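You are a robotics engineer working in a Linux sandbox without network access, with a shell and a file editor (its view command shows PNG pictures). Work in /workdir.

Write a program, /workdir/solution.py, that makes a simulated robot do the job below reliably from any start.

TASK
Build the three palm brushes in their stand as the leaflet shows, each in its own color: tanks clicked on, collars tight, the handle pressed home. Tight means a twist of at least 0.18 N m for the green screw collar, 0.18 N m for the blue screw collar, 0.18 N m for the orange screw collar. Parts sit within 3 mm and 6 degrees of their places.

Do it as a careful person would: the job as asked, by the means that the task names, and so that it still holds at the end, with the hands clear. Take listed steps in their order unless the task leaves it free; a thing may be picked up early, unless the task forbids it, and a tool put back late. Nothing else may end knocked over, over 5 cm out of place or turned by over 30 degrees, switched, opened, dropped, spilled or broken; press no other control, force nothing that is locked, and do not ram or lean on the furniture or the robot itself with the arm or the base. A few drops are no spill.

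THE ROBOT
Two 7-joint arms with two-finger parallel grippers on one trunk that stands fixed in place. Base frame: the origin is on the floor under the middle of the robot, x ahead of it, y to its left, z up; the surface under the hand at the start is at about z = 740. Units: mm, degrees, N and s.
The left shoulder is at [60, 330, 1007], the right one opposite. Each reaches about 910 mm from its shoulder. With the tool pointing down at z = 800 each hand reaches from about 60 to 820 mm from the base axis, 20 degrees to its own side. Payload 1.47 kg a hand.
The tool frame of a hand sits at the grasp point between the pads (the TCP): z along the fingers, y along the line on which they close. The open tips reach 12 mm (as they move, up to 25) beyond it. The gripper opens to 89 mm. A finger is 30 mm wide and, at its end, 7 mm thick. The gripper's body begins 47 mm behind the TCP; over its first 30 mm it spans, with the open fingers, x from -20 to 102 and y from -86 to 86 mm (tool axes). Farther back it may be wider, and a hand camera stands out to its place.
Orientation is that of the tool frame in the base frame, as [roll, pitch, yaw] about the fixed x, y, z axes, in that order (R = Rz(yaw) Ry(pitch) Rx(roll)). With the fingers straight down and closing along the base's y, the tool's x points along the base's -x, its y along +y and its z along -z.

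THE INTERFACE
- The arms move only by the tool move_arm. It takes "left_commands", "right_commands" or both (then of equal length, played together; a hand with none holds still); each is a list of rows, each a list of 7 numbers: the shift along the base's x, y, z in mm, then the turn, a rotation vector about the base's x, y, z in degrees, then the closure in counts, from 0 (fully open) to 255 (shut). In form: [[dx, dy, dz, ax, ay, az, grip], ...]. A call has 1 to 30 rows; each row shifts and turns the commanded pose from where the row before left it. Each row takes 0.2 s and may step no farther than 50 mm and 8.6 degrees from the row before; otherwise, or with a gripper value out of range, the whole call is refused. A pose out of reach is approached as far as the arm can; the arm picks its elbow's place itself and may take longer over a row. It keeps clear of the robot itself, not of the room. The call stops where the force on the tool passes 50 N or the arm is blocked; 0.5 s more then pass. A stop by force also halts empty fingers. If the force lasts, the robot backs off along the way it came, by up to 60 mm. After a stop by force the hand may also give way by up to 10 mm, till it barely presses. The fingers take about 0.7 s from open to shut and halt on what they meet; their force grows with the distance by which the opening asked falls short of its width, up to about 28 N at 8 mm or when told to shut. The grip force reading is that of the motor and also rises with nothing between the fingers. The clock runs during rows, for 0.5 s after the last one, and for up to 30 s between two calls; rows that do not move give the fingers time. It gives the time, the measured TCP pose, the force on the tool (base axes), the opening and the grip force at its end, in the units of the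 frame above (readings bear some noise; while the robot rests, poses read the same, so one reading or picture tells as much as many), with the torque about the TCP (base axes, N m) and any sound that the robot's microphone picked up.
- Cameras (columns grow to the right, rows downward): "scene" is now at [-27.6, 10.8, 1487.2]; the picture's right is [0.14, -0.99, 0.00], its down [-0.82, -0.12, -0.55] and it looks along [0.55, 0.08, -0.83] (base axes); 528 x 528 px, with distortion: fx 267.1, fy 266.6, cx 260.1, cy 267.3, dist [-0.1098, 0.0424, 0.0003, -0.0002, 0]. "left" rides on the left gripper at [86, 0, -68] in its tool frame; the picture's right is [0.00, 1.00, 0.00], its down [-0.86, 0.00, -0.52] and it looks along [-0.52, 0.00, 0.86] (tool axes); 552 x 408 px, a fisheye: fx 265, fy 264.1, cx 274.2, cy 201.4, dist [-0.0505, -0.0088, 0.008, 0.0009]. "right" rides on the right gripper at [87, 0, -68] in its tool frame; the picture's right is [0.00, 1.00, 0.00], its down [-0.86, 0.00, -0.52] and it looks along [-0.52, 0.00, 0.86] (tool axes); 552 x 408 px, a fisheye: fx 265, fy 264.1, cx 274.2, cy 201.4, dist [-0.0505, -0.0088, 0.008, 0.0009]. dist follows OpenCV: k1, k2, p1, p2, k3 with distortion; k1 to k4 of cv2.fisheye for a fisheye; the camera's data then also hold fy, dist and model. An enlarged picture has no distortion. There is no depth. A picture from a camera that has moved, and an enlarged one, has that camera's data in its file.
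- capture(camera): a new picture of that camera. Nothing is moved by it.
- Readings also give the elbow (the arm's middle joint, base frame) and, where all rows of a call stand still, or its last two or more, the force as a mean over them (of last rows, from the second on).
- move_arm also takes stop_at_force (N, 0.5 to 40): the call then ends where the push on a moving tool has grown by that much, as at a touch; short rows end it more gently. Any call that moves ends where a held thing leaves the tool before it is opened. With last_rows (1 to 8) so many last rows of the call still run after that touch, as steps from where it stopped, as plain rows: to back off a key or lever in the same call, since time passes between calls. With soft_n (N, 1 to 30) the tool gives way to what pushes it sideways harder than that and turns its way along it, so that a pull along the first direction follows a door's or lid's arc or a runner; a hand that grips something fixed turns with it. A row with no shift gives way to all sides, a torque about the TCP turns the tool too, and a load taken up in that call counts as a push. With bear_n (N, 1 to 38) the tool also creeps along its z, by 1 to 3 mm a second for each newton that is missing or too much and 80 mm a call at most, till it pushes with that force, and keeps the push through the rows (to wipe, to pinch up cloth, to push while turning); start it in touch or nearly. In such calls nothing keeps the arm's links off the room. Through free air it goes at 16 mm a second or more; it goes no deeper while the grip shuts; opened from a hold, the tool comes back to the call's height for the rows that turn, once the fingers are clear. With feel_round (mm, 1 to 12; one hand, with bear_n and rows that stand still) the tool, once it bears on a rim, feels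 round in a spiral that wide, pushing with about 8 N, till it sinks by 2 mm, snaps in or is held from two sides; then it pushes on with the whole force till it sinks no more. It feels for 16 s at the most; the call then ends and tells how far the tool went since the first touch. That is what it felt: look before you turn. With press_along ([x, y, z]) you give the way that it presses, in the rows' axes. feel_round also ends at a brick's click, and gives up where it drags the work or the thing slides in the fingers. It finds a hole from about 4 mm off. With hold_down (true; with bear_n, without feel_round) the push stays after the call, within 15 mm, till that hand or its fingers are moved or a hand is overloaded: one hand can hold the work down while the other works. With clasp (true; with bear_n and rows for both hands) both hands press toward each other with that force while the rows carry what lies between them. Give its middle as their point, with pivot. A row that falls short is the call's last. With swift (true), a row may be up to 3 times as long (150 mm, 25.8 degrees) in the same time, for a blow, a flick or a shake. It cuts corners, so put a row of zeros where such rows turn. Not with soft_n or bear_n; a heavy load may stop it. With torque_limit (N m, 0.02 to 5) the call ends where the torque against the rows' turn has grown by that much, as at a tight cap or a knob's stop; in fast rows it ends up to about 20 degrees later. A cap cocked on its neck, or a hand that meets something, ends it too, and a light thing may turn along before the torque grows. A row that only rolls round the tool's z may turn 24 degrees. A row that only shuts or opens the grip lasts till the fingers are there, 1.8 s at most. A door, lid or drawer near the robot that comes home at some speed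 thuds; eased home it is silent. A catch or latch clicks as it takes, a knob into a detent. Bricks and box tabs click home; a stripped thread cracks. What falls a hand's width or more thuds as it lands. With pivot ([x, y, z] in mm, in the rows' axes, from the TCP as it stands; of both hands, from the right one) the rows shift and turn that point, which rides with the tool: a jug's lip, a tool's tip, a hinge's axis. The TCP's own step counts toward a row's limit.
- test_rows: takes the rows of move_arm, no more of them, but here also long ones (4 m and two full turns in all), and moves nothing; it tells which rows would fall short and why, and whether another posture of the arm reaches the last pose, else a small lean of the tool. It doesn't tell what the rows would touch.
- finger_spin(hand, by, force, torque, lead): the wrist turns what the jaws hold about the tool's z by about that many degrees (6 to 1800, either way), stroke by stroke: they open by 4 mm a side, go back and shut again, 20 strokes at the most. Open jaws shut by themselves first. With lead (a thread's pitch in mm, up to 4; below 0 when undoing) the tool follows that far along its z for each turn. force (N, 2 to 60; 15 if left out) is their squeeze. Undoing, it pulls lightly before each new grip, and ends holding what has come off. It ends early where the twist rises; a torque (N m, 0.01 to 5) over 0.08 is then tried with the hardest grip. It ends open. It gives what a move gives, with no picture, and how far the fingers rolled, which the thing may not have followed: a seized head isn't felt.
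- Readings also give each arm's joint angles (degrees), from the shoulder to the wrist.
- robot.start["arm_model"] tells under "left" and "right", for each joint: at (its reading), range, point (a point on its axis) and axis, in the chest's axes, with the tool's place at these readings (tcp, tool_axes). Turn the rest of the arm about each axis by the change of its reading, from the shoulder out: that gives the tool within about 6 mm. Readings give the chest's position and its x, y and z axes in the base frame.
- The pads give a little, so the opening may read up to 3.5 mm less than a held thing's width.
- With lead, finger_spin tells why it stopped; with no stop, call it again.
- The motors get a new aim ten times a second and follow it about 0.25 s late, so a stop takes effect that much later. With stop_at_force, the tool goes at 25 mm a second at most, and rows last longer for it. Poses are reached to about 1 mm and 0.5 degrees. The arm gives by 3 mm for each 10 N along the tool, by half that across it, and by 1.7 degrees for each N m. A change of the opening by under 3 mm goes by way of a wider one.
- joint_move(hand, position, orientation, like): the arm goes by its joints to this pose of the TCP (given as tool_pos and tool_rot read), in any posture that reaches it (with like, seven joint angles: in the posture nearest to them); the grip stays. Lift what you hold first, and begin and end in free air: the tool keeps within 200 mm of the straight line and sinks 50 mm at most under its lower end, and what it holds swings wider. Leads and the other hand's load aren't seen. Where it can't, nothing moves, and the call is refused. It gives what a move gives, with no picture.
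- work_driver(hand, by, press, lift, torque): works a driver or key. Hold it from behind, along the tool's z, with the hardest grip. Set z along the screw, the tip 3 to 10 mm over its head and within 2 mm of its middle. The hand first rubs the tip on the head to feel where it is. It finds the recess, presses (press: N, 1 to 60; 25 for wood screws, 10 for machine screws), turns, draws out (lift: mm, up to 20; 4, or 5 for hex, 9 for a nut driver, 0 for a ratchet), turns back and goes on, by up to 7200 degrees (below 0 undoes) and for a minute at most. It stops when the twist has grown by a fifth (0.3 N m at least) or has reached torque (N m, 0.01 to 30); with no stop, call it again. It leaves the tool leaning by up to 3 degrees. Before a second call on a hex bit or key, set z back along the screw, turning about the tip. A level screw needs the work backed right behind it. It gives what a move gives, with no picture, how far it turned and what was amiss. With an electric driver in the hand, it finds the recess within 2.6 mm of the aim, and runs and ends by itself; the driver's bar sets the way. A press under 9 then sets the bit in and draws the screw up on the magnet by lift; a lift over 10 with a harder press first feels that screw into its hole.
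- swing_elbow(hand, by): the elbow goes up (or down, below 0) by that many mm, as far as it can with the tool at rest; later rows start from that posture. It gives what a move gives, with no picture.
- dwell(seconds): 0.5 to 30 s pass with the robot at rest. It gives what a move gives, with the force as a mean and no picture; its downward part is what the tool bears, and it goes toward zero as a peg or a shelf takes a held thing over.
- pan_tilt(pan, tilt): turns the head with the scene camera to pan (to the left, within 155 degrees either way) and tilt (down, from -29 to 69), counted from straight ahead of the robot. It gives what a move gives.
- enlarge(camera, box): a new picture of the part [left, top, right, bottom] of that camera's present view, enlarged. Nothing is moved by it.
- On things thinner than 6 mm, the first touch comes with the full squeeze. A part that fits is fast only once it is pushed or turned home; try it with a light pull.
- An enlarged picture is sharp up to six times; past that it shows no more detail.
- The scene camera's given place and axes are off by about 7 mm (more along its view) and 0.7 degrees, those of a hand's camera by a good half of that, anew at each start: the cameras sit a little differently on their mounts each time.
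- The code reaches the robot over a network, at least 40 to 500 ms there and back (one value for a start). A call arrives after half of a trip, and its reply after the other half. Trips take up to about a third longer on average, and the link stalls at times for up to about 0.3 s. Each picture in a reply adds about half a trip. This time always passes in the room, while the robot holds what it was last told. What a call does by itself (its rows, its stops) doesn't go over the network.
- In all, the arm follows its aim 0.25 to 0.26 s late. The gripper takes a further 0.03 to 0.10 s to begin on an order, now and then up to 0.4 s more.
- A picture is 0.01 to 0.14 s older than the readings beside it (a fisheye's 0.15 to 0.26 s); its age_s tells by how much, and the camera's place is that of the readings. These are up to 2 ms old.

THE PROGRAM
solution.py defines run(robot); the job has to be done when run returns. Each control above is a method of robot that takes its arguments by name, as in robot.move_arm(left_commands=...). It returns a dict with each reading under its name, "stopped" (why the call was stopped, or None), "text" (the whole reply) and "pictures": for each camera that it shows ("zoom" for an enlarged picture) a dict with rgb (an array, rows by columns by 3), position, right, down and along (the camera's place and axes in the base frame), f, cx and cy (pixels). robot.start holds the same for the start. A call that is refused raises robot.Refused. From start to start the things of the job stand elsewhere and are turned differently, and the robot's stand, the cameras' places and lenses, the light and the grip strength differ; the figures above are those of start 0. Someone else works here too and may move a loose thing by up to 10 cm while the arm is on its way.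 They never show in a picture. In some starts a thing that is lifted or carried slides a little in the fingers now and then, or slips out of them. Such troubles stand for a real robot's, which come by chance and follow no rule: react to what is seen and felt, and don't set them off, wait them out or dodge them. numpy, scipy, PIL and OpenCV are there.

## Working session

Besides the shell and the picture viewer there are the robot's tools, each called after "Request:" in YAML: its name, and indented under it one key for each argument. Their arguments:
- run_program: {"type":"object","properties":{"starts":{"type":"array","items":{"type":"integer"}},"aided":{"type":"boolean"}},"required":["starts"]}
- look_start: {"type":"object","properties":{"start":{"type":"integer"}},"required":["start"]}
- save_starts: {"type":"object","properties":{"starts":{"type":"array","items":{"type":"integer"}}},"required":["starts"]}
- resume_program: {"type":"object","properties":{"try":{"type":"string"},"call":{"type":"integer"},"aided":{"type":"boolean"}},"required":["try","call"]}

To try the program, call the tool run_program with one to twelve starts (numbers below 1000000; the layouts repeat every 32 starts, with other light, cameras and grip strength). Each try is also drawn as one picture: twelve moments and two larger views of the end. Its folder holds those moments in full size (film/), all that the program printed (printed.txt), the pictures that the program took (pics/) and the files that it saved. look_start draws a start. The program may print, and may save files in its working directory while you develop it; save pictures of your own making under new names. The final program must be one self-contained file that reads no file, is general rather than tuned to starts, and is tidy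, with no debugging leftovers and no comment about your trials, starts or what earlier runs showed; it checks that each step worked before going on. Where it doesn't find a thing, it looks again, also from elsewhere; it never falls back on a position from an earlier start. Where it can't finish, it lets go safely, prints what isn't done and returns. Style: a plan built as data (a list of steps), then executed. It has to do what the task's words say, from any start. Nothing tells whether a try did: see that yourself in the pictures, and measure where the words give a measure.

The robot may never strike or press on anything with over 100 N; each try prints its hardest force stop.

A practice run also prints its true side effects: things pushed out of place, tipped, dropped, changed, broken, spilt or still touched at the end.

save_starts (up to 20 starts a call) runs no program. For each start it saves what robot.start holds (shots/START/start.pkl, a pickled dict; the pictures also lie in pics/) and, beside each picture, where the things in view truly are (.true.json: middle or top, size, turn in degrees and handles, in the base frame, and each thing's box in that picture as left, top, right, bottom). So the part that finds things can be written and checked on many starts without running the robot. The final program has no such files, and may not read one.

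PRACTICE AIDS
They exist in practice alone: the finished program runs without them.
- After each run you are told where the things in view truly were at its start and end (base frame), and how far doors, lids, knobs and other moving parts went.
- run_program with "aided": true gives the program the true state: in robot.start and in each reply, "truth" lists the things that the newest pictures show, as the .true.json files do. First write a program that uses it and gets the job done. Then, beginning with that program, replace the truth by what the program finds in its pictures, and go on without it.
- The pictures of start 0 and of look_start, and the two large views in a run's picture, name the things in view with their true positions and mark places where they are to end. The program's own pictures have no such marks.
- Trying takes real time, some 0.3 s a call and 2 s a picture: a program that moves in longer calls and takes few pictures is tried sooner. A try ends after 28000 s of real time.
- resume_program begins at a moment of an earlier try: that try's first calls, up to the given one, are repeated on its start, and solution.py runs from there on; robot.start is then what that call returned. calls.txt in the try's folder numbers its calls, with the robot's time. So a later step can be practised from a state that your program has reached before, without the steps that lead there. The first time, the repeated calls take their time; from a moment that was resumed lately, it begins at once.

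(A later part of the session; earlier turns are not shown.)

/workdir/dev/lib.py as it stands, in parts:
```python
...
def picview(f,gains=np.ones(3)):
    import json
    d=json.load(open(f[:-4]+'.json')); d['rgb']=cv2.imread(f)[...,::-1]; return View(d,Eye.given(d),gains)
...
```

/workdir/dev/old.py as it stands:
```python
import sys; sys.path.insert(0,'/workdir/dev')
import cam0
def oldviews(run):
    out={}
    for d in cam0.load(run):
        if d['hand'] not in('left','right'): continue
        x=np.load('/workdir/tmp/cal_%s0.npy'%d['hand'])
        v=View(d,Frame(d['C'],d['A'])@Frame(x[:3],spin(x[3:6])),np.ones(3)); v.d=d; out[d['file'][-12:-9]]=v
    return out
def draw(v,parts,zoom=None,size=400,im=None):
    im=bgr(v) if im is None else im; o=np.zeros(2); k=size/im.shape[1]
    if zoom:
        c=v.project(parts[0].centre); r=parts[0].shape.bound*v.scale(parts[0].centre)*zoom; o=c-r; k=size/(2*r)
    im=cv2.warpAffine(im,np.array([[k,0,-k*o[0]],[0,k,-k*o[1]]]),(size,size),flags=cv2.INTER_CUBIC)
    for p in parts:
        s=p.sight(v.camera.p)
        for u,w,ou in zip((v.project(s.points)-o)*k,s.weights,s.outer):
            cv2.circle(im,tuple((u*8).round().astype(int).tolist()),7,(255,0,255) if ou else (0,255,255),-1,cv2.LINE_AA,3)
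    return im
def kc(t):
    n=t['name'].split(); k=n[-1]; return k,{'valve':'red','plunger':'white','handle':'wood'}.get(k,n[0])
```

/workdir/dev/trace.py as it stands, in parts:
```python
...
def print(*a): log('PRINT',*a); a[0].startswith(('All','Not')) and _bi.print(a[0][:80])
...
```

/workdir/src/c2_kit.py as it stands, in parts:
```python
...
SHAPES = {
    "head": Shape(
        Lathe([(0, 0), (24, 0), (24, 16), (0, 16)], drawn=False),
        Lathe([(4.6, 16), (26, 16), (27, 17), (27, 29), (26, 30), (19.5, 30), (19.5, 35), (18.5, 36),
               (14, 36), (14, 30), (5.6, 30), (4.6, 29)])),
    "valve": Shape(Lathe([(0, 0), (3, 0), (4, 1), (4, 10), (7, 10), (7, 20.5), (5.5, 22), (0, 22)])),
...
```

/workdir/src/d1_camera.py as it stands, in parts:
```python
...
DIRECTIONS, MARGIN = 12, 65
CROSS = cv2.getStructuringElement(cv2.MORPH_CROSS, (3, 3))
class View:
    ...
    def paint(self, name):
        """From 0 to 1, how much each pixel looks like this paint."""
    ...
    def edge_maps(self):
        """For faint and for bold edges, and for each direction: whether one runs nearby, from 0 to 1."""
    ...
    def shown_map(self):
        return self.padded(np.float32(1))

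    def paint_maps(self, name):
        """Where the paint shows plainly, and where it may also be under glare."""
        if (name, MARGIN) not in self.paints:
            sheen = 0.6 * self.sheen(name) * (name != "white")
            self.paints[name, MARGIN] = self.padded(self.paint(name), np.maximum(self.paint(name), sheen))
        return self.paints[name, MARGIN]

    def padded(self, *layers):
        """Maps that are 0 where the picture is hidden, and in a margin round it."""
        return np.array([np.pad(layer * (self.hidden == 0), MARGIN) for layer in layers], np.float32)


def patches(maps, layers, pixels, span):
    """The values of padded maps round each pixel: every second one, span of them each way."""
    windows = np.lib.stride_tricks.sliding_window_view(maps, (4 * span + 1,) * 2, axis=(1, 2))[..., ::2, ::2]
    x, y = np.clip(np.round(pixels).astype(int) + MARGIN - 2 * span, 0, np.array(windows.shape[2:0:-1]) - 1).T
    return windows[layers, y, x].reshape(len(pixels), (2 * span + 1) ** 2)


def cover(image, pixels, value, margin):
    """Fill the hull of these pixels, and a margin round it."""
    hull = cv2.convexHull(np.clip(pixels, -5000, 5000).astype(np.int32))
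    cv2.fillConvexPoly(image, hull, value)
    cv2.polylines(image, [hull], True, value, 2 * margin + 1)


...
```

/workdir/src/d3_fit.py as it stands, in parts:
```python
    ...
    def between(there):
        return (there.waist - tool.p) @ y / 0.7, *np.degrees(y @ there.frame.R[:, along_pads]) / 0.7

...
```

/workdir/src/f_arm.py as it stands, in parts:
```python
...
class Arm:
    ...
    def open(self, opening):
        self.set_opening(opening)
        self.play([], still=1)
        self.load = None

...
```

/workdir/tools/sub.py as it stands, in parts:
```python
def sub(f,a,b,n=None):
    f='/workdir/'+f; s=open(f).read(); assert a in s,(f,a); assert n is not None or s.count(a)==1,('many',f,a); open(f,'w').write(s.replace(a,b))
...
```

```bash
cd /workdir && cat src/d4_survey.py && cat src/i_scout.py && cat dev/lib.py && ls runs/041_start322/pics | tail -12 && cat runs/041_start322/calls.txt | tr '\n' ';'
```

```text
# ------------------------------------------------------------------ finding things

# Grades for the score of a fit; the lowest is enough for a part that is seen where it was expected.
CONFIRMED, SEEN, LIKELY, SURE = 0.42, 0.48, 0.58, 0.72


def leaflet_in(view, stand):
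    """The leaflet's frame: origin in the middle of its foot, y along the foot, z up its face."""
    width, height = LEAFLET_SIZE
    foot, side = np.linspace(-0.47, 0.47, 24) * width, np.linspace(0.04, 0.45, 8) * height
    rim = vec(*[(0, y, 0) for y in foot], *[(0, s * width / 2, z) for s in (-1, 1) for z in side])
    inward = vec(*[(0, 0, 1) for _ in foot], *[(0, -s, 0) for s in (-1, 1) for _ in side])
    pale = view.rgb.min(axis=2)

    def frame(place):
        return stand @ Frame([*place[:2], TABLE_Z], spin(UP * place[2]) @ spin([0, LEAFLET_LEAN, 0]))

    def contrast(place, gap):
        inside, outside = (sample(pale, view.project(frame(place).out(rim + s * inward))) for s in (gap, -gap))
        return np.clip((inside - outside) / (inside + outside + 0.02), -0.25, 0.25).mean()

    best = vec(230, 0, 0)
    for step, counts in ((16, (7, 18, 6)), (6, (3, 3, 3)), (2.5, (2, 2, 2))):
        places = itertools.product(*(range(-count, count + 1) for count in counts))
        best = max((best + vec(*place) * step * [1, 1, 0.25] for place in places),
                   key=lambda place: contrast(place, step))
    return frame(best) if contrast(best, 4) > 0.1 else None


def clues(view, paint, stand):
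    """From 0 to 1, where in the picture it is worth searching for a part with this paint."""
    rows, columns = view.hidden.shape
    points = view.hit(np.mgrid[:columns, :rows].T, BOARD_Z + 8)
    off_table, off_board = (beyond(stand, points, surface) for surface in (TABLE, BOARD))
    found = view.paint(paint) * (off_table < 15) * (view.hidden == 0)
    if paint in TABLE_PAINTS:   # on the table only sharp edges tell
        sharp = cv2.erode(found, np.ones((7, 7))) * ramp(view.gradient[0] - view.grain - 0.03, 0.02)
        found = found * np.maximum(cv2.dilate(sharp * (off_table < -18), np.ones((9, 9))), off_board < -15)
    if paint == "white":        # only small bright patches tell
        size = int(26 * view.scale(points[rows // 2, columns // 2]))
        value = view.hsv[2]
        ground = cv2.morphologyEx(value, cv2.MORPH_OPEN, np.ones((size, size)))
        found = found * ramp(value / (ground + 0.01) - 1.2, 0.2)
    return found.astype(np.float32)


def handle_in_holders(view, stand):
    """The handle as it matches best with both legs in its holders, or with one leg on or beside its holder."""
    home = Part("handle", "wood", stand.home @ Frame(HANDLE_HOME))
    small = coarse(view, home.shape, home.centre)

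    def turned(leg, *by):
        return home.at(home.frame @ BASE.turned(by, vec(leg, 0, 0)))

    def fitted(start):
        return track(view, start, 12, lambda part: (part.frame.p - start.frame.p) / vec(3, 3, 0.5))

    leans = range(-6, 7, 3)
    found = best_of(fitted(turned(0, lean, 0, 0)) for lean in leans)
    if found.score > SURE:
        return found
    askew = [turned(leg, lean, tilt * np.sign(leg), turn).shifted(UP * rise) for leg in HANDLE_LEGS for lean in leans
             for tilt, rise, turn in ((8, 2, 0), (10, 0, 0), (0, 0, 10), (0, 0, -10), (0, 0, 22), (0, 0, -22))]
    askew.sort(key=lambda start: -best_shift(small, start, 4).score)
    return best_of([found, *map(fitted, askew[:8])])


def parts_in(views, wanted, stand):
    """The wanted parts, given as pairs of kind and color, as far as the views show them."""
    models = [Part(kind, color, None) for kind, color in sorted(set(wanted))]
    paints = sorted({model.paint for model in models}, key=lambda paint: ("pale" in paint, paint))
    found = [handle_in_holders(view, stand) for view in views if ("handle", "wood") in wanted]
    for paint, view in itertools.product(paints, views):
        alike = [model for model in models if model.paint == paint]
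        scale = view.scale(view.hit(vec(*view.hidden.shape[::-1]) / 2, BOARD_Z))
        radius = int(0.3 * scale * min(model.fitting.bands[-1].width for model in alike)) + 1
        left = clues(view, paint, stand)
        for _ in range(8):
            for part in found:
                if part.score > SURE:
                    cover(left, view.project(part.corners), 0, 3)
            _, most, _, pixel = cv2.minMaxLoc(cv2.GaussianBlur(left, (0, 0), radius))
            if most < 0.25:
                break
            cv2.circle(left, pixel, 2 * radius, 0, -1)
            found += [search(view, model.kind, model.color, vec(*pixel), stand) for model in alike]
    return sort_out([part for part in found if part.score > SEEN], wanted)


def sort_out(sightings, wanted):
    """The best sightings: no more of a part than are wanted, and no two in one place."""
    wanted, parts = list(wanted), []
    for part in sorted(sightings, key=lambda part: -part.score):
        if (part.kind, part.color) in wanted and not any(part.overlaps(other) for other in parts):
            wanted.remove((part.kind, part.color))
            parts.append(part)
    return parts
# ------------------------------------------------------------------ looking around

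GAZE = vec(-0.36, 0, 0.933)     # from a hand's camera past its fingers, in the tool's axes
NEAR_TILES = [(0, 0), (0, 330), (0, -330)]
FAR_TILES = [(0, 660), (280, 380), (280, -330), (280, 700)]
SWEEP = sorted(itertools.product((-140, 60, 240), range(-330, 700, 190)), key=lambda place: norm(place))
# For the left hand: its yaw and lean, its camera's distance, and how far left of the middle seat it aims.
CALIBRATION_VIEWS = ((75, 0, 250, 70), (90, 0, 165, 0), (0, 0, 200, -60), (-90, 0, 165, 0), (-100, 0, 250, -50),
                     (-60, 30, 240, 0), (0, 0, 200, 70))


class Scout:
    """Finds and measures things with the three cameras, and keeps the bench up to date."""

    def __init__(self, link, arms):
        self.link, self.arms = link, arms
        self.head = Eye(link, "scene", link.robot.start["pictures"]["scene"])
        self.bench = None
        self.mirages = []   # sightings that a close look did not bear out
        self.vain_searches = 0

    def obstacles(self, arm):
        unknown = [Block(Frame([700, 0, TABLE_Z]), (500, 900, 150))]
        others = [block for other in self.arms if other is not arm for block in other.blocks()]
        return (self.bench.blocks() if self.bench else unknown) + others

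    def park(self, *arms):
        for arm in arms:
            for _ in range(4):
                if arm.rests:
                    break
                route = arm.route(arm.rest, self.obstacles(arm))
                if route:
                    arm.travel(route, still=0)
                else:
                    arm.shift(UP * 40, step=5, stop_at_force=8)
            else:
                raise Trouble(f"the {arm.side} hand has no clear way to its rest")

    def make_way(self, arm):
        self.park(*(other for other in self.arms if other is not arm))

    def from_head(self, point, radius):
        return self.head.look(Eye.given(self.head.lens), point, radius)

    def hover(self, arm, point, distance, yaws, lean=0.0):
        """Bring a hand's camera over a point, at the first of these yaws that it can take."""
        self.make_way(arm)
        for stretch, yaw in itertools.product((0, 12, 25, 40), yaws):
            axes = spin(level(arm.bearing(point) - 90) * stretch) @ downward(yaw, lean, yaw)
            goal = Frame(point - axes @ (arm.mount.p + distance * GAZE), axes)
            route = arm.reaches(goal) and arm.route(goal, self.obstacles(arm), FULL_OPENING)
            if route:
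                arm.set_opening(FULL_OPENING)
                arm.travel(route)
                return True
        return False

    def hovering(self, point, distance, sides=3):
        """Gives the nearer arm each time it has its camera over a point, from another side."""
        arm = min(self.arms, key=lambda arm: norm(point - arm.shoulder) + 0.3 * norm(point - arm.aim.p))
        for turn in np.roll([0, 100, -100], self.vain_searches)[:sides]:
            if self.hover(arm, point, distance, arm.bearing(point) + turn + vec(0, 45, -45)):
                yield arm

    def find_stand(self):
        self.park(*self.arms)
        for gaze in (None, (0, 52), (25, 48), (-25, 48)):
            if gaze:
                self.link("pan_tilt", pan=gaze[0], tilt=gaze[1])
                self.head.lens = self.link("capture", camera="scene")["pictures"]["scene"]
            for y in (0, 280, -280):
                view = self.from_head(vec(530, y, PLATE_Z), 240)
                view.gains = rough_gains(view)
                stand, order = stand_in(view) or (None, None)
                if stand:
                    self.head.gains = grey_gains(view, stand)
                    leaflet = self.leaflet_behind(stand)
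                    if leaflet:
                        self.bench = Bench(stand, order, leaflet)
                        self.bench.loose = [handle_in_holders(self.from_head(stand.out(HANDLE_HOME), 240), stand)]
                        return
        raise Trouble("the stand and its leaflet were not found")

    def calibrate(self, side):
        arm, bench = next(arm for arm in self.arms if arm.side == side), self.bench
        eye, middle = arm.eye, bench.stand.out([0, 0, PLATE_Z])
        eye.correction, eye.offset = BASE, np.zeros(3)
        views, tools = [], []
        for yaw, lean, distance, y in np.multiply(CALIBRATION_VIEWS, [arm.outward, 1, 1, arm.outward]):
            if self.hover(arm, bench.stand.out([0, y, PLATE_Z]), distance, [yaw], lean):
                views.append(arm.look(middle, 115))
                tools.append(arm.tool)
        if len(views) < 5:
            raise Trouble(f"the {side} hand cannot view the stand")
        eye.offset = solve_offset(tools, [view.camera for view in views])
        eye.gains = np.median([grey_gains(view, bench.stand) for view in views], axis=0)
        for view in views:
            view.camera, view.gains = view.camera.shifted(eye.offset), eye.gains
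        eye.correction, bench.stand = solve_camera(views, bench.stand, bench.order, 4, 20)

    def calibrate_head(self):
        bench = self.bench
        self.park(*self.arms)
        self.head.correction = BASE
        view = self.from_head(bench.stand.out([0, 0, PLATE_Z]), 240)
        self.head.correction, _ = solve_camera([view], bench.stand, bench.order, 8, 0.05)
        bench.loose = []
        bench.leaflet = self.leaflet_behind(bench.stand) or bench.leaflet

    def leaflet_behind(self, stand):
        return leaflet_in(self.from_head(stand.out([200, 0, PLATE_Z]), 420), stand)

    def add_missing(self, views, least):
        """Take the missing parts that these views show into the bench's list. Gives them."""
        bench = self.bench
        for view in views:
            bench.hide_in(view)
        found = parts_in(views, bench.missing(), bench.stand)
        found = [part for part in found if part.score > least and not any(map(part.overlaps, bench.loose))]
        bench.loose += found
        return found

    def search_round(self, point, radius, distance, sides=1):
        return any(self.add_missing([arm.look(point, radius)], LIKELY) for arm in self.hovering(point, distance, sides))

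    def survey(self):
        """Find the missing parts: from the head and, where that misses or doubts one, from close by."""
        bench = self.bench
        for tiles in (NEAR_TILES, FAR_TILES):
            if not bench.missing():
                return
            self.park(*self.arms)
            if ("handle", "wood") in bench.missing():
                handle = handle_in_holders(self.from_head(bench.holders().centre, 140), bench.stand)
                bench.loose += [handle] * (handle.score > SEEN)
            views = [self.from_head(bench.stand.out([*tile, PLATE_Z]), 240) for tile in tiles]
            for part in self.add_missing(views, SEEN):
                if part.score < LIKELY or part.tilt > 5 or any(map(part.overlaps, self.mirages)):
                    bench.loose.remove(part)
                    self.search_round(part.centre, max(75, 1.5 * part.shape.bound), 220, sides=2)
        for place in SWEEP:
            if bench.missing() and self.vain_searches < 3:
                self.search_round(bench.stand.out([*place, BOARD_Z]), 160, 300)
        self.vain_searches += bool(bench.missing())

    def examine(self, arm, part):
        """Measure a loose part from where the hand is; it may have been moved."""
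        bench = self.bench
        for radius in (part.shape.bound + 30, 150):
            view = arm.look(part.centre, radius)
            bench.hide_in(view, part)
            raised = part.bottom if part.bottom > PLATE_Z + 3 else 0
            if part.shape.round or part.tilt > 30:
                pixel = view.project(part.centre if part.shape.round else part.waist)
                found = [search(view, part.kind, part.color, pixel, bench.stand, raised, [part.frame])]
            else:
                found = [handle_in_holders(view, bench.stand)]
            if found[0].score < (SURE if part.shape.round else LIKELY):
                found += parts_in([view], [(part.kind, part.color)], bench.stand)
            found = max(found, key=lambda seen: seen.score + 0.05 * seen.matches(part))
            if found.score > (CONFIRMED if found.matches(part) else LIKELY):
                bench.loose[bench.loose.index(part)] = found
                return found
        bench.loose.remove(part)
        self.mirages.append(part)
        raise Trouble(f"the {part} is not where it was")

    def seated(self, arm, seat):
        """The part as a hand's camera sees it in its seat, or None if it does not sit there."""
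        view = arm.look(seat.centre, seat.shape.bound + 22)
        self.bench.hide_in(view, seat)
        part = track(view, seat.showing_from(seat.fitting.shows), 4, pointing(UP, 1.5), bottom_at(seat.bottom))
        free = fit(view, part, pointing(UP, 6), bottom_at(seat.bottom, 5), reaches=(2, 1.2, 0.7, 0.5))
        most_tilt, most_rise = (4.5, 3) if seat.shape.radius > 10 else (12, 6)    # a pin is either in or well up
        if (part.score > (0.45 if seat.shape.round else 0.3) and norm(part.centre - seat.centre) < 4
                and free.tilt < most_tilt and abs(free.centre[2] - seat.centre[2]) < most_rise):
            return seat.shifted((part.centre - seat.centre) * [1, 1, 0])
        return None

    def follow_stand(self):
        """Measure the stand again, by its outline: it is loose and may have been moved."""
        bench, flat = self.bench, (pointing(UP, 0.05), bottom_at(BOARD_Z, 0.02))
        for arm in self.hovering(bench.stand.out([0, 0, PLATE_Z]), 330):
            known = Part("stand", "white", bench.stand.shifted(UP * BOARD_Z), shows_from=0)
            view = arm.look(known.centre, 165)
            bench.hide_in(view)
            found = track(view, known, 10, *flat)
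            if found.score > LIKELY:
                if norm(found.corners - known.corners, axis=1).max() > 0.9:
                    bench.move_stand(found.frame)
                return
            view = arm.look(known.centre, 260)
            small = coarse(view, known.shape, known.centre)
            starts = [known.at(known.frame @ Frame([x, y, 0], spin(UP * turn))) for turn in range(-15, 16, 3)
                      for x, y in itertools.product((-90, -30, 30, 90), repeat=2)]
            found = track(view, best_of(best_shift(small, start, 35) for start in starts), 5, *flat)
            if found.score > 0.4:
                bench.move_stand(found.frame)
        raise Trouble("the stand is not seen well")

    def look_at_seat(self, seat):
        sightings = (self.seated(arm, seat) for arm in self.hovering(seat.centre, 190 + seat.shape.height / 2))
        return next(filter(None, sightings), None)

    def inspect(self, brush):
        """See how far a brush is really built, and whether its next part lies askew on it."""
        bench = self.bench
        for kind in STACK[len(bench.stack(brush))::-1] if brush else ["handle"]:
            known = bench.built.pop((kind, brush), None)
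            part = self.look_at_seat(known or bench.seat(kind, brush))
            if part:
                bench.built[kind, brush] = part
                return
            seat = bench.seat(kind, brush)
            if brush and (kind, seat.color) in bench.missing() and self.find_askew(seat):
                return

    def find_askew(self, seat):
        """Whether a part is found on its seat without sitting in it; it then counts as loose."""
        for arm in self.hovering(seat.centre, 200, sides=2):
            view = arm.look(seat.centre, seat.shape.bound + 30)
            self.bench.hide_in(view, seat)
            part = best_of(search(view, seat.kind, seat.color, view.project(seat.centre + UP * up), self.bench.stand,
                                  seat.bottom + up) for up in (0, seat.fitting.mouth - seat.bottom))
            if part.score > LIKELY and part.bottom > seat.bottom - 4:
                self.bench.loose.append(part)
                return True
        return False
import glob,pickle,sys,time
for _f in sorted(glob.glob('/workdir/src/*.py')): exec(compile(open(_f).read(),_f,'exec'))
np.set_printoptions(precision=1,suppress=True,linewidth=200)
def pk(f):
    out=[]
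    with open(f,'rb') as h:
        while True:
            try: out.append(pickle.load(h))
            except EOFError: return out
def views(run,*tags):
    out=[]
    for d in pk(run+'/views.pkl'):
        if tags and not any(d['tag'].startswith(t) for t in tags): continue
        v=View(dict(f=d['f'],cx=d['c'][0],cy=d['c'][1],rgb=cv2.imdecode(d['png'],1)),Frame(d['p'],d['R']),d['gains']); v.hidden=cv2.imdecode(d['hidden'],0); v.d=d; v.run=run; out.append(v)
    return out
def bgr(v): return np.ascontiguousarray(np.clip(v.raw*(v.gains/v.gains.min()),0,255).astype(np.uint8)[...,::-1])
def label(im,s,y=12):
    cv2.putText(im,s,(3,y),0,.42,(0,0,0),3); cv2.putText(im,s,(3,y),0,.42,(0,255,255),1); return im
def sheet(ims,cols,f='/workdir/tmp/m.png'):
    ims=list(ims); ims+=[np.zeros_like(ims[0])]*(-len(ims)%cols)
    cv2.imwrite(f,np.vstack([np.hstack(ims[i:i+cols]) for i in range(0,len(ims),cols)]))
exec(open('/workdir/dev/old.py').read())
def picview(f,gains=np.ones(3)):
    import json
    d=json.load(open(f[:-4]+'.json')); d['rgb']=cv2.imread(f)[...,::-1]; return View(d,Eye.given(d),gains)
def rich(o):
    if isinstance(o,tuple) and o and isinstance(o[0],str) and o[0]=='F': return Frame(*o[1:])
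    if isinstance(o,tuple) and o and isinstance(o[0],str) and o[0]=='P': return Part(o[1],o[2],rich(o[3]),*o[4:])
    if isinstance(o,list): return [rich(x) for x in o]
    if isinstance(o,dict): return {k:rich(x) for k,x in o.items()}
    return o
def bench_of(v):
    b=Bench(None,None,None); vars(b).update(rich(v.d['bench'])); b.stand=Stand(b.stand); return b
class Replay:
    class Refused(Exception): pass
    def test_rows(s,**k): return dict(text='')
def job_at(run,n):
    run='/workdir/runs/'+run; r=Replay(); r.start=pickle.load(open(run+'/first.pkl','rb')); job=Job(r)
    st=rich([s for k,s in pk(run+'/states.pkl') if k<=n][-1]); job.scout.bench=Bench(None,None,None); vars(job.bench).update(st['bench']); job.bench.stand=Stand(job.bench.stand)
    job.link.readings=[c['r'] for c in pk(run+'/calls.pkl') if c['n']<=n and 'left_tool_pos' in c['r']][-1]
    for a in job.arms: a.aim=a.tool
    for e,x in zip([a.eye for a in job.arms]+[job.scout.head],st['eyes']): e.correction,e.offset,e.gains=x
    return job
075_zoom.json
075_zoom.png
076_zoom.json
076_zoom.png
077_zoom.json
077_zoom.png
078_zoom.json
078_zoom.png
080_zoom.json
080_zoom.png
081_zoom.json
081_zoom.png
1 0.1 s test_rows;2 2.7 s move_arm;3 2.8 s test_rows;4 6.6 s move_arm;5 6.7 s enlarge;6 6.8 s enlarge;7 8.1 s enlarge;8 11.2 s test_rows;9 14.6 s move_arm;10 14.6 s enlarge;11 14.8 s test_rows;12 16.6 s move_arm;13 16.6 s enlarge;14 16.8 s test_rows;15 18.9 s move_arm;16 19.1 s enlarge;17 19.2 s test_rows;18 19.3 s test_rows;19 19.4 s test_rows;20 19.5 s test_rows;21 19.6 s test_rows;22 20.8 s move_arm;23 23.8 s joint_move;24 25.5 s move_arm;25 25.6 s enlarge;26 25.8 s test_rows;27 27.5 s move_arm;28 27.6 s enlarge;29 27.8 s test_rows;30 29.7 s move_arm;31 29.8 s enlarge;32 29.9 s test_rows;33 32.1 s move_arm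;34 32.2 s enlarge;35 33.0 s test_rows;36 35.9 s move_arm;37 36.0 s test_rows;38 40.4 s move_arm;39 40.5 s enlarge;40 40.6 s test_rows;41 42.4 s move_arm;42 42.4 s enlarge;43 42.6 s test_rows;44 44.8 s move_arm;45 44.8 s enlarge;46 45.0 s test_rows;47 45.0 s test_rows;48 45.1 s test_rows;49 45.2 s test_rows;50 45.3 s test_rows;51 46.1 s move_arm;52 49.2 s joint_move;53 51.0 s move_arm;54 51.1 s enlarge;55 51.2 s test_rows;56 53.0 s move_arm;57 53.1 s enlarge;58 53.2 s test_rows;59 55.2 s move_arm;60 55.3 s enlarge;61 55.4 s test_rows;62 57.6 s move_arm;63 57.7 s enlarge;64 58.3 s test_rows;65 61.1 s move_arm;66 61.2 s enlarge;67 61.4 s enlarge;68 62.6 s enlarge;69 63.3 s enlarge;70 63.4 s enlarge;71 63.5 s enlarge;
```

```bash
cd /workdir && ls runs/041_start322/pics | grep png | tr '\n' ' '; sed -n 1,45p solution.py; grep -n "enlarge" runs/041_start324/calls.txt | sed -n 18,28p; sed -n 66,76p runs/041_start324/calls.txt; ls -la --time-style=full-iso runs/041_start322/pics | tail -8; ls -la --time-style=full-iso runs/041_start322 runs/041_start320;  ls -la --time-style=full-iso runs/041_start324/pics | sed -n 48,62p;  ls -la --time-style=full-iso runs/041_start328/pics | tail -5
```

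```text
000_left.png 000_right.png 000_scene.png 006_zoom.png 007_zoom.png 008_zoom.png 012_zoom.png 015_zoom.png 018_zoom.png 029_zoom.png 032_zoom.png 035_zoom.png 039_zoom.png 045_zoom.png 048_zoom.png 051_zoom.png 061_zoom.png 065_zoom.png 068_zoom.png 072_zoom.png 075_zoom.png 076_zoom.png 077_zoom.png 078_zoom.png 080_zoom.png 081_zoom.png """Build three palm brushes in their stand and press the carrying handle home.

The head camera surveys the table. Each hand calibrates its own camera on the stand's
color dots and then measures every part, on the table, in its fingers and in its place,
by fitting the part's outline to the picture. Parts that lean, lie or stand on their
head are first set upright. Units: mm, degrees, N, N m.
"""
import copy
import itertools
import re
from collections import Counter, namedtuple
from functools import cached_property, lru_cache

import cv2
import numpy as np
from numpy.linalg import norm
from scipy.optimize import least_squares
from scipy.spatial.distance import cdist
from scipy.spatial.transform import Rotation

COLORS = ("green", "blue", "orange")

# Heights in the base frame.
TABLE_Z = 740.0
BOARD_Z = TABLE_Z + 12
PLATE_Z = BOARD_Z + 10

# The kit, in the stand's frame: origin under the middle seat, x away from the robot.
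SEAT_PITCH = 86.0
DOT_AREA = 630.0
Surface = namedtuple("Surface", "centre half top")
PLATE = Surface((12, 0), (54, 130), PLATE_Z)
BOARD = Surface((-38, 0), (155, 385), BOARD_Z)
TABLE = Surface((160, 300), (400, 715), TABLE_Z)
LEAFLET_SIZE, LEAFLET_LEAN = (420.0, 297.0), 27.0
SOCKET_X, SOCKET_TOP = 53.0, PLATE_Z + 14
HANDLE_HOME, HOLDER_TOP = (-38.0, -350.0, BOARD_Z), BOARD_Z + 16
HANDLE_LEGS, BAR_HEIGHT = (-42.0, 42.0), 18.0
# The stand's rings and sockets, and the board's holders: x, y, radius and top.
RINGS = ([(0, y * SEAT_PITCH, 31, PLATE_Z + 10) for y in (-1, 0, 1)]
         + [(SOCKET_X, y, 9, SOCKET_TOP) for y in HANDLE_LEGS])
HOLDERS = ([(-143, y, 8.5, BOARD_Z + (10 if y > 0 else 24)) for y in range(-115, 116, 46)]
           + [(HANDLE_HOME[0] + x, HANDLE_HOME[1], 8, HOLDER_TOP) for x in HANDLE_LEGS])


70:70 93.0 s enlarge
71:71 93.7 s enlarge
72:72 96.0 s enlarge
73:73 98.6 s enlarge
74:74 99.2 s enlarge
75:75 99.9 s enlarge
78:78 104.7 s enlarge
81:81 110.9 s enlarge
84:84 117.8 s enlarge
91:91 133.5 s enlarge
98:98 148.2 s enlarge
66 86.3 s move_arm
67 86.9 s enlarge
68 88.2 s test_rows
69 92.5 s move_arm
70 93.0 s enlarge
71 93.7 s enlarge
72 96.0 s enlarge
73 98.6 s enlarge
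74 99.2 s enlarge
75 99.9 s enlarge
76 100.5 s test_rows
-rw-r--r-- 1 agent agent    190 1970-01-01 00:00:00.000000000 +0000 077_zoom.json
-rw-r--r-- 1 agent agent 314369 1970-01-01 00:00:00.000000000 +0000 077_zoom.png
-rw-r--r-- 1 agent agent    189 1970-01-01 00:00:00.000000000 +0000 078_zoom.json
-rw-r--r-- 1 agent agent 371105 1970-01-01 00:00:00.000000000 +0000 078_zoom.png
-rw-r--r-- 1 agent agent    187 1970-01-01 00:00:00.000000000 +0000 080_zoom.json
-rw-r--r-- 1 agent agent 348630 1970-01-01 00:00:00.000000000 +0000 080_zoom.png
-rw-r--r-- 1 agent agent    189 1970-01-01 00:00:00.000000000 +0000 081_zoom.json
-rw-r--r-- 1 agent agent 344272 1970-01-01 00:00:00.000000000 +0000 081_zoom.png
runs/041_start320:
total 140
drwxr-xr-x   4 agent agent   4096 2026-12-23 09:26:43.820714167 +0000 .
drwxr-xr-x 136 agent agent   4096 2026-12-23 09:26:48.584713953 +0000 ..
drwxr-xr-x   2 agent agent   4096 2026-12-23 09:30:35.292524797 +0000 .link
drwxr-xr-x   2 agent agent   4096 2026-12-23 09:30:35.288703772 +0000 pics
-rw-r--r--   1 agent agent      0 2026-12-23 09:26:43.801948929 +0000 printed.txt
-rw-r--r--   1 agent agent 126480 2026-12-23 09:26:43.475673810 +0000 solution.py

runs/041_start322:
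total 1220
drwxr-xr-x   4 agent agent    4096 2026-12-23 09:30:41.924703474 +0000 .
drwxr-xr-x 136 agent agent    4096 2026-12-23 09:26:48.584713953 +0000 ..
-rw-r--r--   1 agent agent    1340 1970-01-01 00:00:00.000000000 +0000 calls.txt
drwxr-xr-x   2 agent agent    4096 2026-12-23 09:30:41.124703510 +0000 film
-rw-r--r--   1 agent agent 1099650 1970-01-01 00:00:00.000000000 +0000 film.png
drwxr-xr-x   2 agent agent    4096 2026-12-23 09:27:11.913080146 +0000 pics
-rw-r--r--   1 agent agent       0 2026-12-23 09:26:01.166061977 +0000 printed.txt
-rw-r--r--   1 agent agent  126480 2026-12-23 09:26:00.852752062 +0000 solution.py
-rw-r--r-- 1 agent agent    194 1970-01-01 00:00:00.000000000 +0000 086_zoom.json
-rw-r--r-- 1 agent agent 309113 1970-01-01 00:00:00.000000000 +0000 086_zoom.png
-rw-r--r-- 1 agent agent    194 1970-01-01 00:00:00.000000000 +0000 087_zoom.json
-rw-r--r-- 1 agent agent 407335 1970-01-01 00:00:00.000000000 +0000 087_zoom.png
-rw-r--r-- 1 agent agent    194 1970-01-01 00:00:00.000000000 +0000 089_zoom.json
-rw-r--r-- 1 agent agent 357387 1970-01-01 00:00:00.000000000 +0000 089_zoom.png
-rw-r--r-- 1 agent agent    194 1970-01-01 00:00:00.000000000 +0000 090_zoom.json
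-rw-r--r-- 1 agent agent 351275 1970-01-01 00:00:00.000000000 +0000 090_zoom.png
-rw-r--r-- 1 agent agent    195 1970-01-01 00:00:00.000000000 +0000 094_zoom.json
-rw-r--r-- 1 agent agent 384395 1970-01-01 00:00:00.000000000 +0000 094_zoom.png
-rw-r--r-- 1 agent agent    196 1970-01-01 00:00:00.000000000 +0000 098_zoom.json
-rw-r--r-- 1 agent agent 346560 1970-01-01 00:00:00.000000000 +0000 098_zoom.png
-rw-r--r-- 1 agent agent    198 1970-01-01 00:00:00.000000000 +0000 102_zoom.json
-rw-r--r-- 1 agent agent 356420 1970-01-01 00:00:00.000000000 +0000 102_zoom.png
-rw-r--r-- 1 agent agent    199 1970-01-01 00:00:00.000000000 +0000 111_zoom.json
-rw-r--r-- 1 agent agent 346307 1970-01-01 00:00:00.000000000 +0000 078_zoom.png
-rw-r--r-- 1 agent agent    194 1970-01-01 00:00:00.000000000 +0000 079_zoom.json
-rw-r--r-- 1 agent agent 343423 1970-01-01 00:00:00.000000000 +0000 079_zoom.png
-rw-r--r-- 1 agent agent    199 1970-01-01 00:00:00.000000000 +0000 084_zoom.json
-rw-r--r-- 1 agent agent 332273 1970-01-01 00:00:00.000000000 +0000 084_zoom.png
```

```bash
cd /workdir && free -m | head -2; grep -n "lru_cache" -A8 src/*.py | sed -n 1,80p; cat src/c1_shapes.py | sed -n 60,135p; grep -n "shown_map\|edge_maps\|paint_maps\|padded\|patches(" src/*.py; cat tools/sub.py tools/build.sh
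```

```text
               total        used        free      shared  buff/cache   available
Mem:            3984         345        3437          13         442        3638
src/a_head.py:12:from functools import cached_property, lru_cache
src/a_head.py-13-
src/a_head.py-14-import cv2
src/a_head.py-15-import numpy as np
src/a_head.py-16-from numpy.linalg import norm
src/a_head.py-17-from scipy.optimize import least_squares
src/a_head.py-18-from scipy.spatial.distance import cdist
src/a_head.py-19-from scipy.spatial.transform import Rotation
src/a_head.py-20-
--
src/h_plan.py:22:@lru_cache(None)
src/h_plan.py-23-def holds(kind, band, skew, purpose):
src/h_plan.py-24-    """Where the TCP may lie in a part's frame for a grasp, and what each falls short by; the best first."""
src/h_plan.py-25-    shape, fitting, axes, tip = SHAPES[kind], FITTINGS[kind], skewed(skew), tip_reach(band.width)
src/h_plan.py-26-    middle = UP * (band.low + band.high) / 2
src/h_plan.py-27-    places = middle - lattice(np.arange(-16, 17, 2), [0], tip - np.arange(-8, 21, 0.75))[:, :3] @ axes.T
src/h_plan.py-28-
src/h_plan.py-29-    def on_pad(points, side, end):
src/h_plan.py-30-        x, _, z = np.moveaxis((points - places[:, None]) @ axes, 2, 0)
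--
src/h_plan.py:93:        self.can_seat, self.surroundings = lru_cache(None)(self.can_seat), lru_cache(None)(self.surroundings)
src/h_plan.py-94-
src/h_plan.py-95-    def others(self, arm):
src/h_plan.py-96-        return [block for other in self.arms if other is not arm for block in other.blocks()]
src/h_plan.py-97-
src/h_plan.py-98-    def can_put(self, arm, goal, grip, width):
src/h_plan.py-99-        """Whether a hand that has a part in this grip, given in the part's frame, can let it go at a goal."""
src/h_plan.py-100-        blocks = self.bench.blocks()
src/h_plan.py-101-        tools = [Frame(goal.frame.p, axes) @ grip for axes in end_frames("upright", goal)]
        """Points spread evenly over the faces, each with its normal."""
        a, b, c, d, normals = (v.reshape(-1, 3) for v in self.faces)
        areas = np.cumsum(norm(np.cross(c - a, d - b), axis=1) / 2)
        face = np.searchsorted(areas, np.arange(0.5, areas[-1], spacing ** 2))
        share = 0.15 + 0.7 * (np.arange(len(face))[:, None] * 0.618 % 1)
        points = ((a + b)[face] * share + (c + d)[face] * (1 - share)) / 2
        return np.c_[points, normals[face], np.full(len(face), self.painted)]


class Shape:
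    """A rigid body made of lathes, and the edges that a camera sees of it."""

    def __init__(self, *pieces):
        self.pieces = pieces
        self.corners = np.vstack([piece.rings[:, ::2].reshape(-1, 3) for piece in pieces])
        self.height = self.corners[:, 2].max()
        self.radius = norm(self.corners[:, :2], axis=1).max()
        self.middle = UP * self.height / 2
        self.bound = norm(self.corners - self.middle, axis=1).max()
        self.round = not any(piece.at.any() or piece.stretch.any() for piece in pieces)
        self.spacing = min(3.0, self.bound / 10)
        self.sights = {}

    @cached_property
    def edges(self):
        return np.vstack([piece.edges(self.spacing) for piece in self.pieces if piece.drawn])

    @cached_property
    def surface(self):
        return np.vstack([piece.surface(2.5 * self.spacing) for piece in self.pieces])

    def blocked(self, points, eye, through=False):
        """Whether the shape lies between each point and the eye, or anywhere on that line."""
        steps = np.arange(-2 * self.bound * through, 2 * self.bound, self.spacing / 3)
        probes = points[:, None] + unit(eye - points)[:, None] * steps[:, None]
        return np.any([piece.contains(probes, through).any(axis=1) for piece in self.pieces
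                       if piece.drawn or not through], axis=0)

    def sight(self, eye):
        """The edges and the surface that show from a point in the shape's frame."""
        key = (*np.round(unit(eye - self.middle) * 30), round(25 * self.bound / norm(eye - self.middle)))
        if key not in self.sights:
            self.sights[key] = self.trace(eye)
        return self.sights[key]

    def trace(self, eye):
        points, tangents, m, n, lengths, painted = np.split(self.edges, [3, 6, 9, 12, 13], axis=1)
        facing = np.sum([np.sum((eye - points) * normal, axis=1) > 0 for normal in (m, n)], axis=0)
        contour = (facing == 1) & (np.sum(np.cross(n, m) * tangents, axis=1) > 0)
        bend = 1 - np.sum(m * n, axis=1)
        seen = np.flatnonzero(contour | (facing == 2) & (bend > 0.1))
        seen = seen[~self.blocked(points[seen] + 0.35 * unit(m + n)[seen], eye)]
        points, tangents = points[seen], tangents[seen]
        outward = unit(np.cross(tangents, eye - points))
        outward *= np.where(np.sum(outward * (m + n)[seen], axis=1, keepdims=True) < 0, -1, 1)
        outer = contour[seen]
        outer[contour[seen]] = ~self.blocked((points + 0.6 * outward)[outer], eye, through=True)
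        weights = lengths[seen, 0] * np.select([outer, contour[seen]], [1, 0.6], 0.3 * np.minimum(bend[seen], 1))
        skin = self.surface[np.sum(unit(eye - self.surface[:, :3]) * self.surface[:, 3:6], axis=1) > 0.15]
        skin = skin[~self.blocked(skin[:, :3] + 0.4 * skin[:, 3:6], eye)]
        return Sight(points, tangents, outward, weights / weights.sum(), outer, outer & (painted[seen, 0] > 0),
                     skin[skin[:, 6] > 0, :3], skin[skin[:, 6] == 0, :3])
src/d1_camera.py:109:    def edge_maps(self):
src/d1_camera.py:115:        return self.padded(*(cv2.dilate(way * strength ** 2 / (strength ** 2 + least ** 2), CROSS)
src/d1_camera.py:119:    def shown_map(self):
src/d1_camera.py:120:        return self.padded(np.float32(1))
src/d1_camera.py:122:    def paint_maps(self, name):
src/d1_camera.py:126:            self.paints[name, MARGIN] = self.padded(self.paint(name), np.maximum(self.paint(name), sheen))
src/d1_camera.py:129:    def padded(self, *layers):
src/d1_camera.py:134:def patches(maps, layers, pixels, span):
src/d1_camera.py:135:    """The values of padded maps round each pixel: every second one, span of them each way."""
src/d3_fit.py:70:        shown = weights @ patches(view.shown_map, 0, spots, span)
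src/d3_fit.py:72:        return (weights @ patches(maps, layers, spots, span) + missing * unseen) / (shown + missing)
src/d3_fit.py:76:    edges = share(view.edge_maps, pixels, 0.2, sectors * sight.weights, layers)
src/d3_fit.py:77:    paint, loose = view.paint_maps(part.paint), part.shows_from is None
def sub(f,a,b,n=None):
    f='/workdir/'+f; s=open(f).read(); assert a in s,(f,a); assert n is not None or s.count(a)==1,('many',f,a); open(f,'w').write(s.replace(a,b))
def between(f,a,b,new):
    f='/workdir/'+f; s=open(f).read(); i=s.index(a); j=s.index(b,i+1) if b else len(s); open(f,'w').write(s[:i]+new+s[j:])
#!/bin/bash
cd /workdir; python3 - "$@" <<'PY'
import sys,glob
s='\n\n'.join(open(f).read() for f in sorted(glob.glob('src/*.py')))
for f in sys.argv[1:]: s+=open(f).read()
compile(s,'solution.py','exec'); open('solution.py','w').write(s)
PY
```

```bash
cd /workdir && cat dev/exstat.py dev/seatstat.py dev/heldstat.py; sed -n 1,45p src/e_room.py; sed -n 1,25p src/f_arm.py
```

```text
# exstat.py OUT [src]: rerun search on all kept examine views, and parts_in on the first survey views
import sys
_l=open('/workdir/dev/lib.py').read()
if len(sys.argv)>2: _l=_l.replace('/workdir/src/',sys.argv[2]+'/')
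exec(_l)
cv2.setNumThreads(1)
rows={}
def tr(v,p):
    T=[t for t in v.d['truth'] or [] if kc(t)==(p.kind,p.color)]
    t=min(T,key=lambda t:norm(p.centre-t['centre']),default=None)
    return t and (np.array(t['centre']),t['tilt'])
for run in sorted(f[:-10] for f in glob.glob('/workdir/runs/0[23][258]_*/views.pkl')+glob.glob('/workdir/runs/031_*/views.pkl')):
    V=views(run,'examine','survey')
    S=[v for v in V if v.d['tag']=='survey'][:3]; b=bench_of(S[0])
    W=[(k,c) for k in('head','tank','button','collar') for c in COLORS]+3*[('valve','red'),('plunger','white')]
    rows[run[14:],'survey']=[(str(p),p.score,p.centre,p.tilt,tr(S[0],p)) for p in parts_in(S,W,b.stand)]
    while V:
        v=V.pop()
        if v.d['tag']!='examine': continue
        part=rich(v.d['part'])
        if not part.shape.round: continue
        raised=part.bottom if part.bottom>PLATE_Z+3 else 0
        p=search(v,part.kind,part.color,v.project(part.centre),bench_of(v).stand,raised,[part.frame])
        rows[run[14:],v.d['n']]=[(str(p),p.score,p.centre,p.tilt,tr(v,part))]
    pickle.dump(rows,open(sys.argv[1],'wb'))
exec(open('/workdir/dev/lib.py').read())
from collections import defaultdict
S=defaultdict(list)
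def tr(v,p):
    T=[t for t in v.d['truth'] or [] if kc(t)==(p.kind,p.color)]
    t=min(T,key=lambda t:norm(p.centre-t['centre']),default=None)
    return t if t and norm(p.centre-t['centre'])<15 else None
for run in sys.argv[1:]:
    for v in views('/workdir/runs/'+run,'seated','held'):
        seat=rich(v.d['part'])
        if v.d['tag']=='seated':
            seat=seat.shifted(UP*(seat.fitting.seat-seat.bottom)) if seat.kind=='collar' and seat.bottom>840 else seat
            p=track(v,seat.showing_from(seat.fitting.shows),4,pointing(UP,1.5),bottom_at(seat.bottom))
            q=scored(v,fit(v,p,pointing(UP,6),bottom_at(seat.bottom,5),reaches=(2,1.2,.7,.5)))
            t=tr(v,seat)
            row=[p.score*10,q.score*10,q.centre[2]-seat.centre[2],q.tilt]
            S['seated',seat.kind].append(row)
            if seat.kind=='collar' or p.score<.6: print(run,v.d['n'],seat,np.array(row),t and (t['centre'],t['tilt']))
        else:
            tool=rich(v.d['tool']); p=in_fingers(v,tool,seat); t=tr(v,p)
            if t:
                e=(p.centre-t['centre'])@tool.R; S['held',p.kind].append([p.score*10,*e,*(p.centre-t['centre'])])
                if norm(e)>1.5: print(run,v.d['n'],p,e,p.score)
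for k in sorted(S):
    a=np.array(S[k]); print(k,len(a),'mean',a.mean(0),'min',a.min(0),'max',a.max(0))
exec(open('/workdir/dev/lib.py').read())
from collections import defaultdict
def tr(v,p):
    T=[t for t in v.d['truth'] or [] if kc(t)==(p.kind,p.color)]
    t=min(T,key=lambda t:norm(p.centre-t['centre']),default=None)
    return t if t and norm(p.centre-t['centre'])<15 else None
S=defaultdict(list)
for run in sys.argv[1:]:
    for v in views('/workdir/runs/'+run,'held'):
        seat=rich(v.d['part'])
        tool=rich(v.d['tool']); p=in_fingers(v,tool,seat); t=tr(v,p)
        if t and (run,v.d['n'])!=('020_start0',345):
            e=(p.centre-t['centre'])@tool.R; S[p.kind].append([p.score*10,*e,*((seat.centre-t['centre'])@tool.R)])
            if norm(e)>1.5 or abs(p.tilt-t['tilt'])>3: print(run,v.d['n'],p,e,'prior',(seat.centre-t['centre'])@tool.R,round(p.score,2),'tilt',round(p.tilt,1),round(seat.tilt,1),t['tilt'],'view',round(angle(v.camera.p-p.centre,p.frame.axis)))
for k in sorted(S):
    a=np.array(S[k]); print(k,len(a),'mean',a.mean(0),'sd',a.std(0),'min score',a[:,0].min().round(1))
# ------------------------------------------------------------------ obstacles


class Block:
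    """An obstacle: a box, or a cylinder about z if only radius and half height are given."""

    def __init__(self, frame, half):
        self.frame, self.half = frame, vec(*half)
        self.bound = norm(self.half)

    def distance(self, points):
        local = self.frame.into(points)
        if len(self.half) == 2:
            local = np.stack([np.hypot(local[..., 0], local[..., 1]), local[..., 2]], axis=-1)
        outside = np.abs(local) - self.half
        return norm(np.maximum(outside, 0), axis=-1) + np.minimum(outside.max(axis=-1), 0)


class Cluster:
    """An obstacle made of balls (x, y, z, radius) given in a frame."""

    def __init__(self, frame, balls):
        self.points, self.radii = frame.out(balls[:, :3]), balls[:, 3]
        self.frame = Frame(self.points.mean(axis=0))
        self.bound = (norm(self.points - self.frame.p, axis=1) + self.radii).max()

    def distance(self, points):
        return (norm(points[..., None, :] - self.points, axis=-1) - self.radii).min(axis=-1)


def nearby(blocks, point, within):
    return [block for block in blocks if block.distance(point) < within]


def clearance(blocks, frame, balls, enough=30.0):
    """Least distance between the blocks and balls given in a frame."""
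    points = frame.out(balls[:, :3])
    middles = np.array([block.frame.p for block in blocks]).reshape(-1, 3)
    gaps = cdist(middles, points) - balls[:, 3] - np.reshape([block.bound for block in blocks], (-1, 1))
    least = enough
    for i in np.flatnonzero(gaps.min(axis=1) < enough):
        near = gaps[i] < least
        if near.any():
            least = min(least, (blocks[i].distance(points[near]) - balls[near, 3]).min())
    return least
# ------------------------------------------------------------------ arms

SHUT = 255
MAX_ROWS = 30
OUT_OF_REACH = "out of reach"
STANDOFF = 65.0
CRUISE_Z = BOARD_Z + 62     # hand and load travel above any loose part, seen or not


class Link:
    """The connection to the robot; keeps the newest readings."""

    def __init__(self, robot):
        self.robot = robot
        self.readings = robot.start
        self.snapped = None     # True after the sound of a snap fit going home, False after one coming apart

    def __call__(self, control, **arguments):
        try:
            reply = getattr(self.robot, control)(**arguments)
        except self.robot.Refused as refusal:
            raise Trouble(f"{control} was refused: {refusal}") from refusal
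        if "left_tool_pos" in reply:
            self.readings = reply
        for line in reply["text"].splitlines():
```

```bash
cd /workdir && python3 - <<'EOF'
exec(open('tools/sub.py').read())
f='src/d1_camera.py'
sub(f,'''        return self.padded(*(cv2.dilate(way * strength ** 2 / (strength ** 2 + least ** 2), CROSS)
                             for least in (self.grain, self.grain + 0.02) for way in facing))''',
'''        return self.padded(cv2.dilate(way * strength ** 2 / (strength ** 2 + least ** 2), CROSS)
                           for least in (self.grain, self.grain + 0.02) for way in facing)''')
sub(f,'self.padded(np.float32(1))','self.padded([1.0])')
sub(f,'self.padded(self.paint(name), np.maximum(self.paint(name), sheen))','self.padded([self.paint(name), np.maximum(self.paint(name), sheen)])')
between(f,'    def padded(','def cover(','''    def padded(self, layers):
        """Maps of one byte a pixel that are 0 where the picture is hidden, and in a margin round it."""
        return np.array([np.pad(np.uint8(255 * layer + 0.5) * (self.hidden == 0), MARGIN) for layer in layers])


def patch_means(maps, layers, pixels, weights, span):
    """The weighted mean of padded maps at pixels, as these shift by up to span steps of two each way."""
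    windows = np.lib.stride_tricks.sliding_window_view(maps, (4 * span + 1,) * 2, axis=(1, 2))[..., ::2, ::2]
    x, y = np.clip(np.round(pixels).astype(int) + MARGIN - 2 * span, 0, np.array(windows.shape[2:0:-1]) - 1).T
    return weights @ np.float32(windows[layers, y, x].reshape(len(pixels), (2 * span + 1) ** 2)) / 255


''')
f='src/d3_fit.py'
sub(f,'shown = weights @ patches(view.shown_map, 0, spots, span)','shown = patch_means(view.shown_map, 0, spots, weights, span)')
sub(f,'(weights @ patches(maps, layers, spots, span) + missing','(patch_means(maps, layers, spots, weights, span) + missing')
EOF
cat >> dev/mem.py <<'EOF'
for k,s in SHAPES.items(): print(k,len(s.sights),sum(a.nbytes for x in s.sights.values() for a in x)>>20, sum((a.base.nbytes if a.base is not None else a.nbytes) for x in s.sights.values() for a in x)>>20)
v=picview(P+'078_zoom.png',g); print(v.edge_maps.dtype,v.edge_maps.max(),v.shown_map.dtype,v.shown_map.max(),v.paint_maps('red').dtype,v.paint_maps('red').max())
EOF
python3 dev/mem.py
```

```text
start (10, 11, ['3476'])
loaded (95, 95, ['46460'])
stand (116, 122, ['60972'])
handle (117, 172, ['61664']) 1.007465715
hidden (117, 172, ['61664'])
survey (250, 272, ['197384']) 27.236380564999997 23.46990990638733 18
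[('orange collar', 0.9271, [469.42, 46.8, 760.01]), ('white plunger', 0.9085, [418.1, -349.93, 772.0]), ('green button', 0.8752, [478.8, -294.42, 761.0]), ('red valve', 0.8701, [391.07, 151.02, 763.0])]
after (250, 272, ['197384'])
head 109 3 3
valve 102 1 1
tank 116 3 3
plunger 117 1 1
button 202 4 4
collar 111 2 2
handle 11 0 0
stand 0 0 0
uint8 255 uint8 255 uint8 255
```

```bash
cd /workdir; R="031_start104 031_start106 033_start161"; ls -d runs/031* runs/033*; (python3 dev/seatstat.py $R > tmp/seat_new.txt 2>&1 &) ; sed "s#exec(open('/workdir/dev/lib.py').read())#exec(open('/workdir/dev/lib.py').read().replace('/workdir/src/','/workdir/tmp/src_bak10/'))#" dev/seatstat.py > tmp/seatstat_old.py; python3 tmp/seatstat_old.py $R > tmp/seat_old.txt 2>&1; sleep 5; diff tmp/seat_old.txt tmp/seat_new.txt; tail -14 tmp/seat_new.txt
```

```text
runs/031_start102
runs/031_start104
runs/031_start106
runs/031_start107
runs/031_start109
runs/031_start111
runs/031_start97
runs/031_start98
runs/033_start108
runs/033_start137
runs/033_start161
runs/033_start162
runs/033_start163
runs/033_start164bash: 16372 Killed                     python3 tmp/seatstat_old.py $R > tmp/seat_old.txt 2>&1
```

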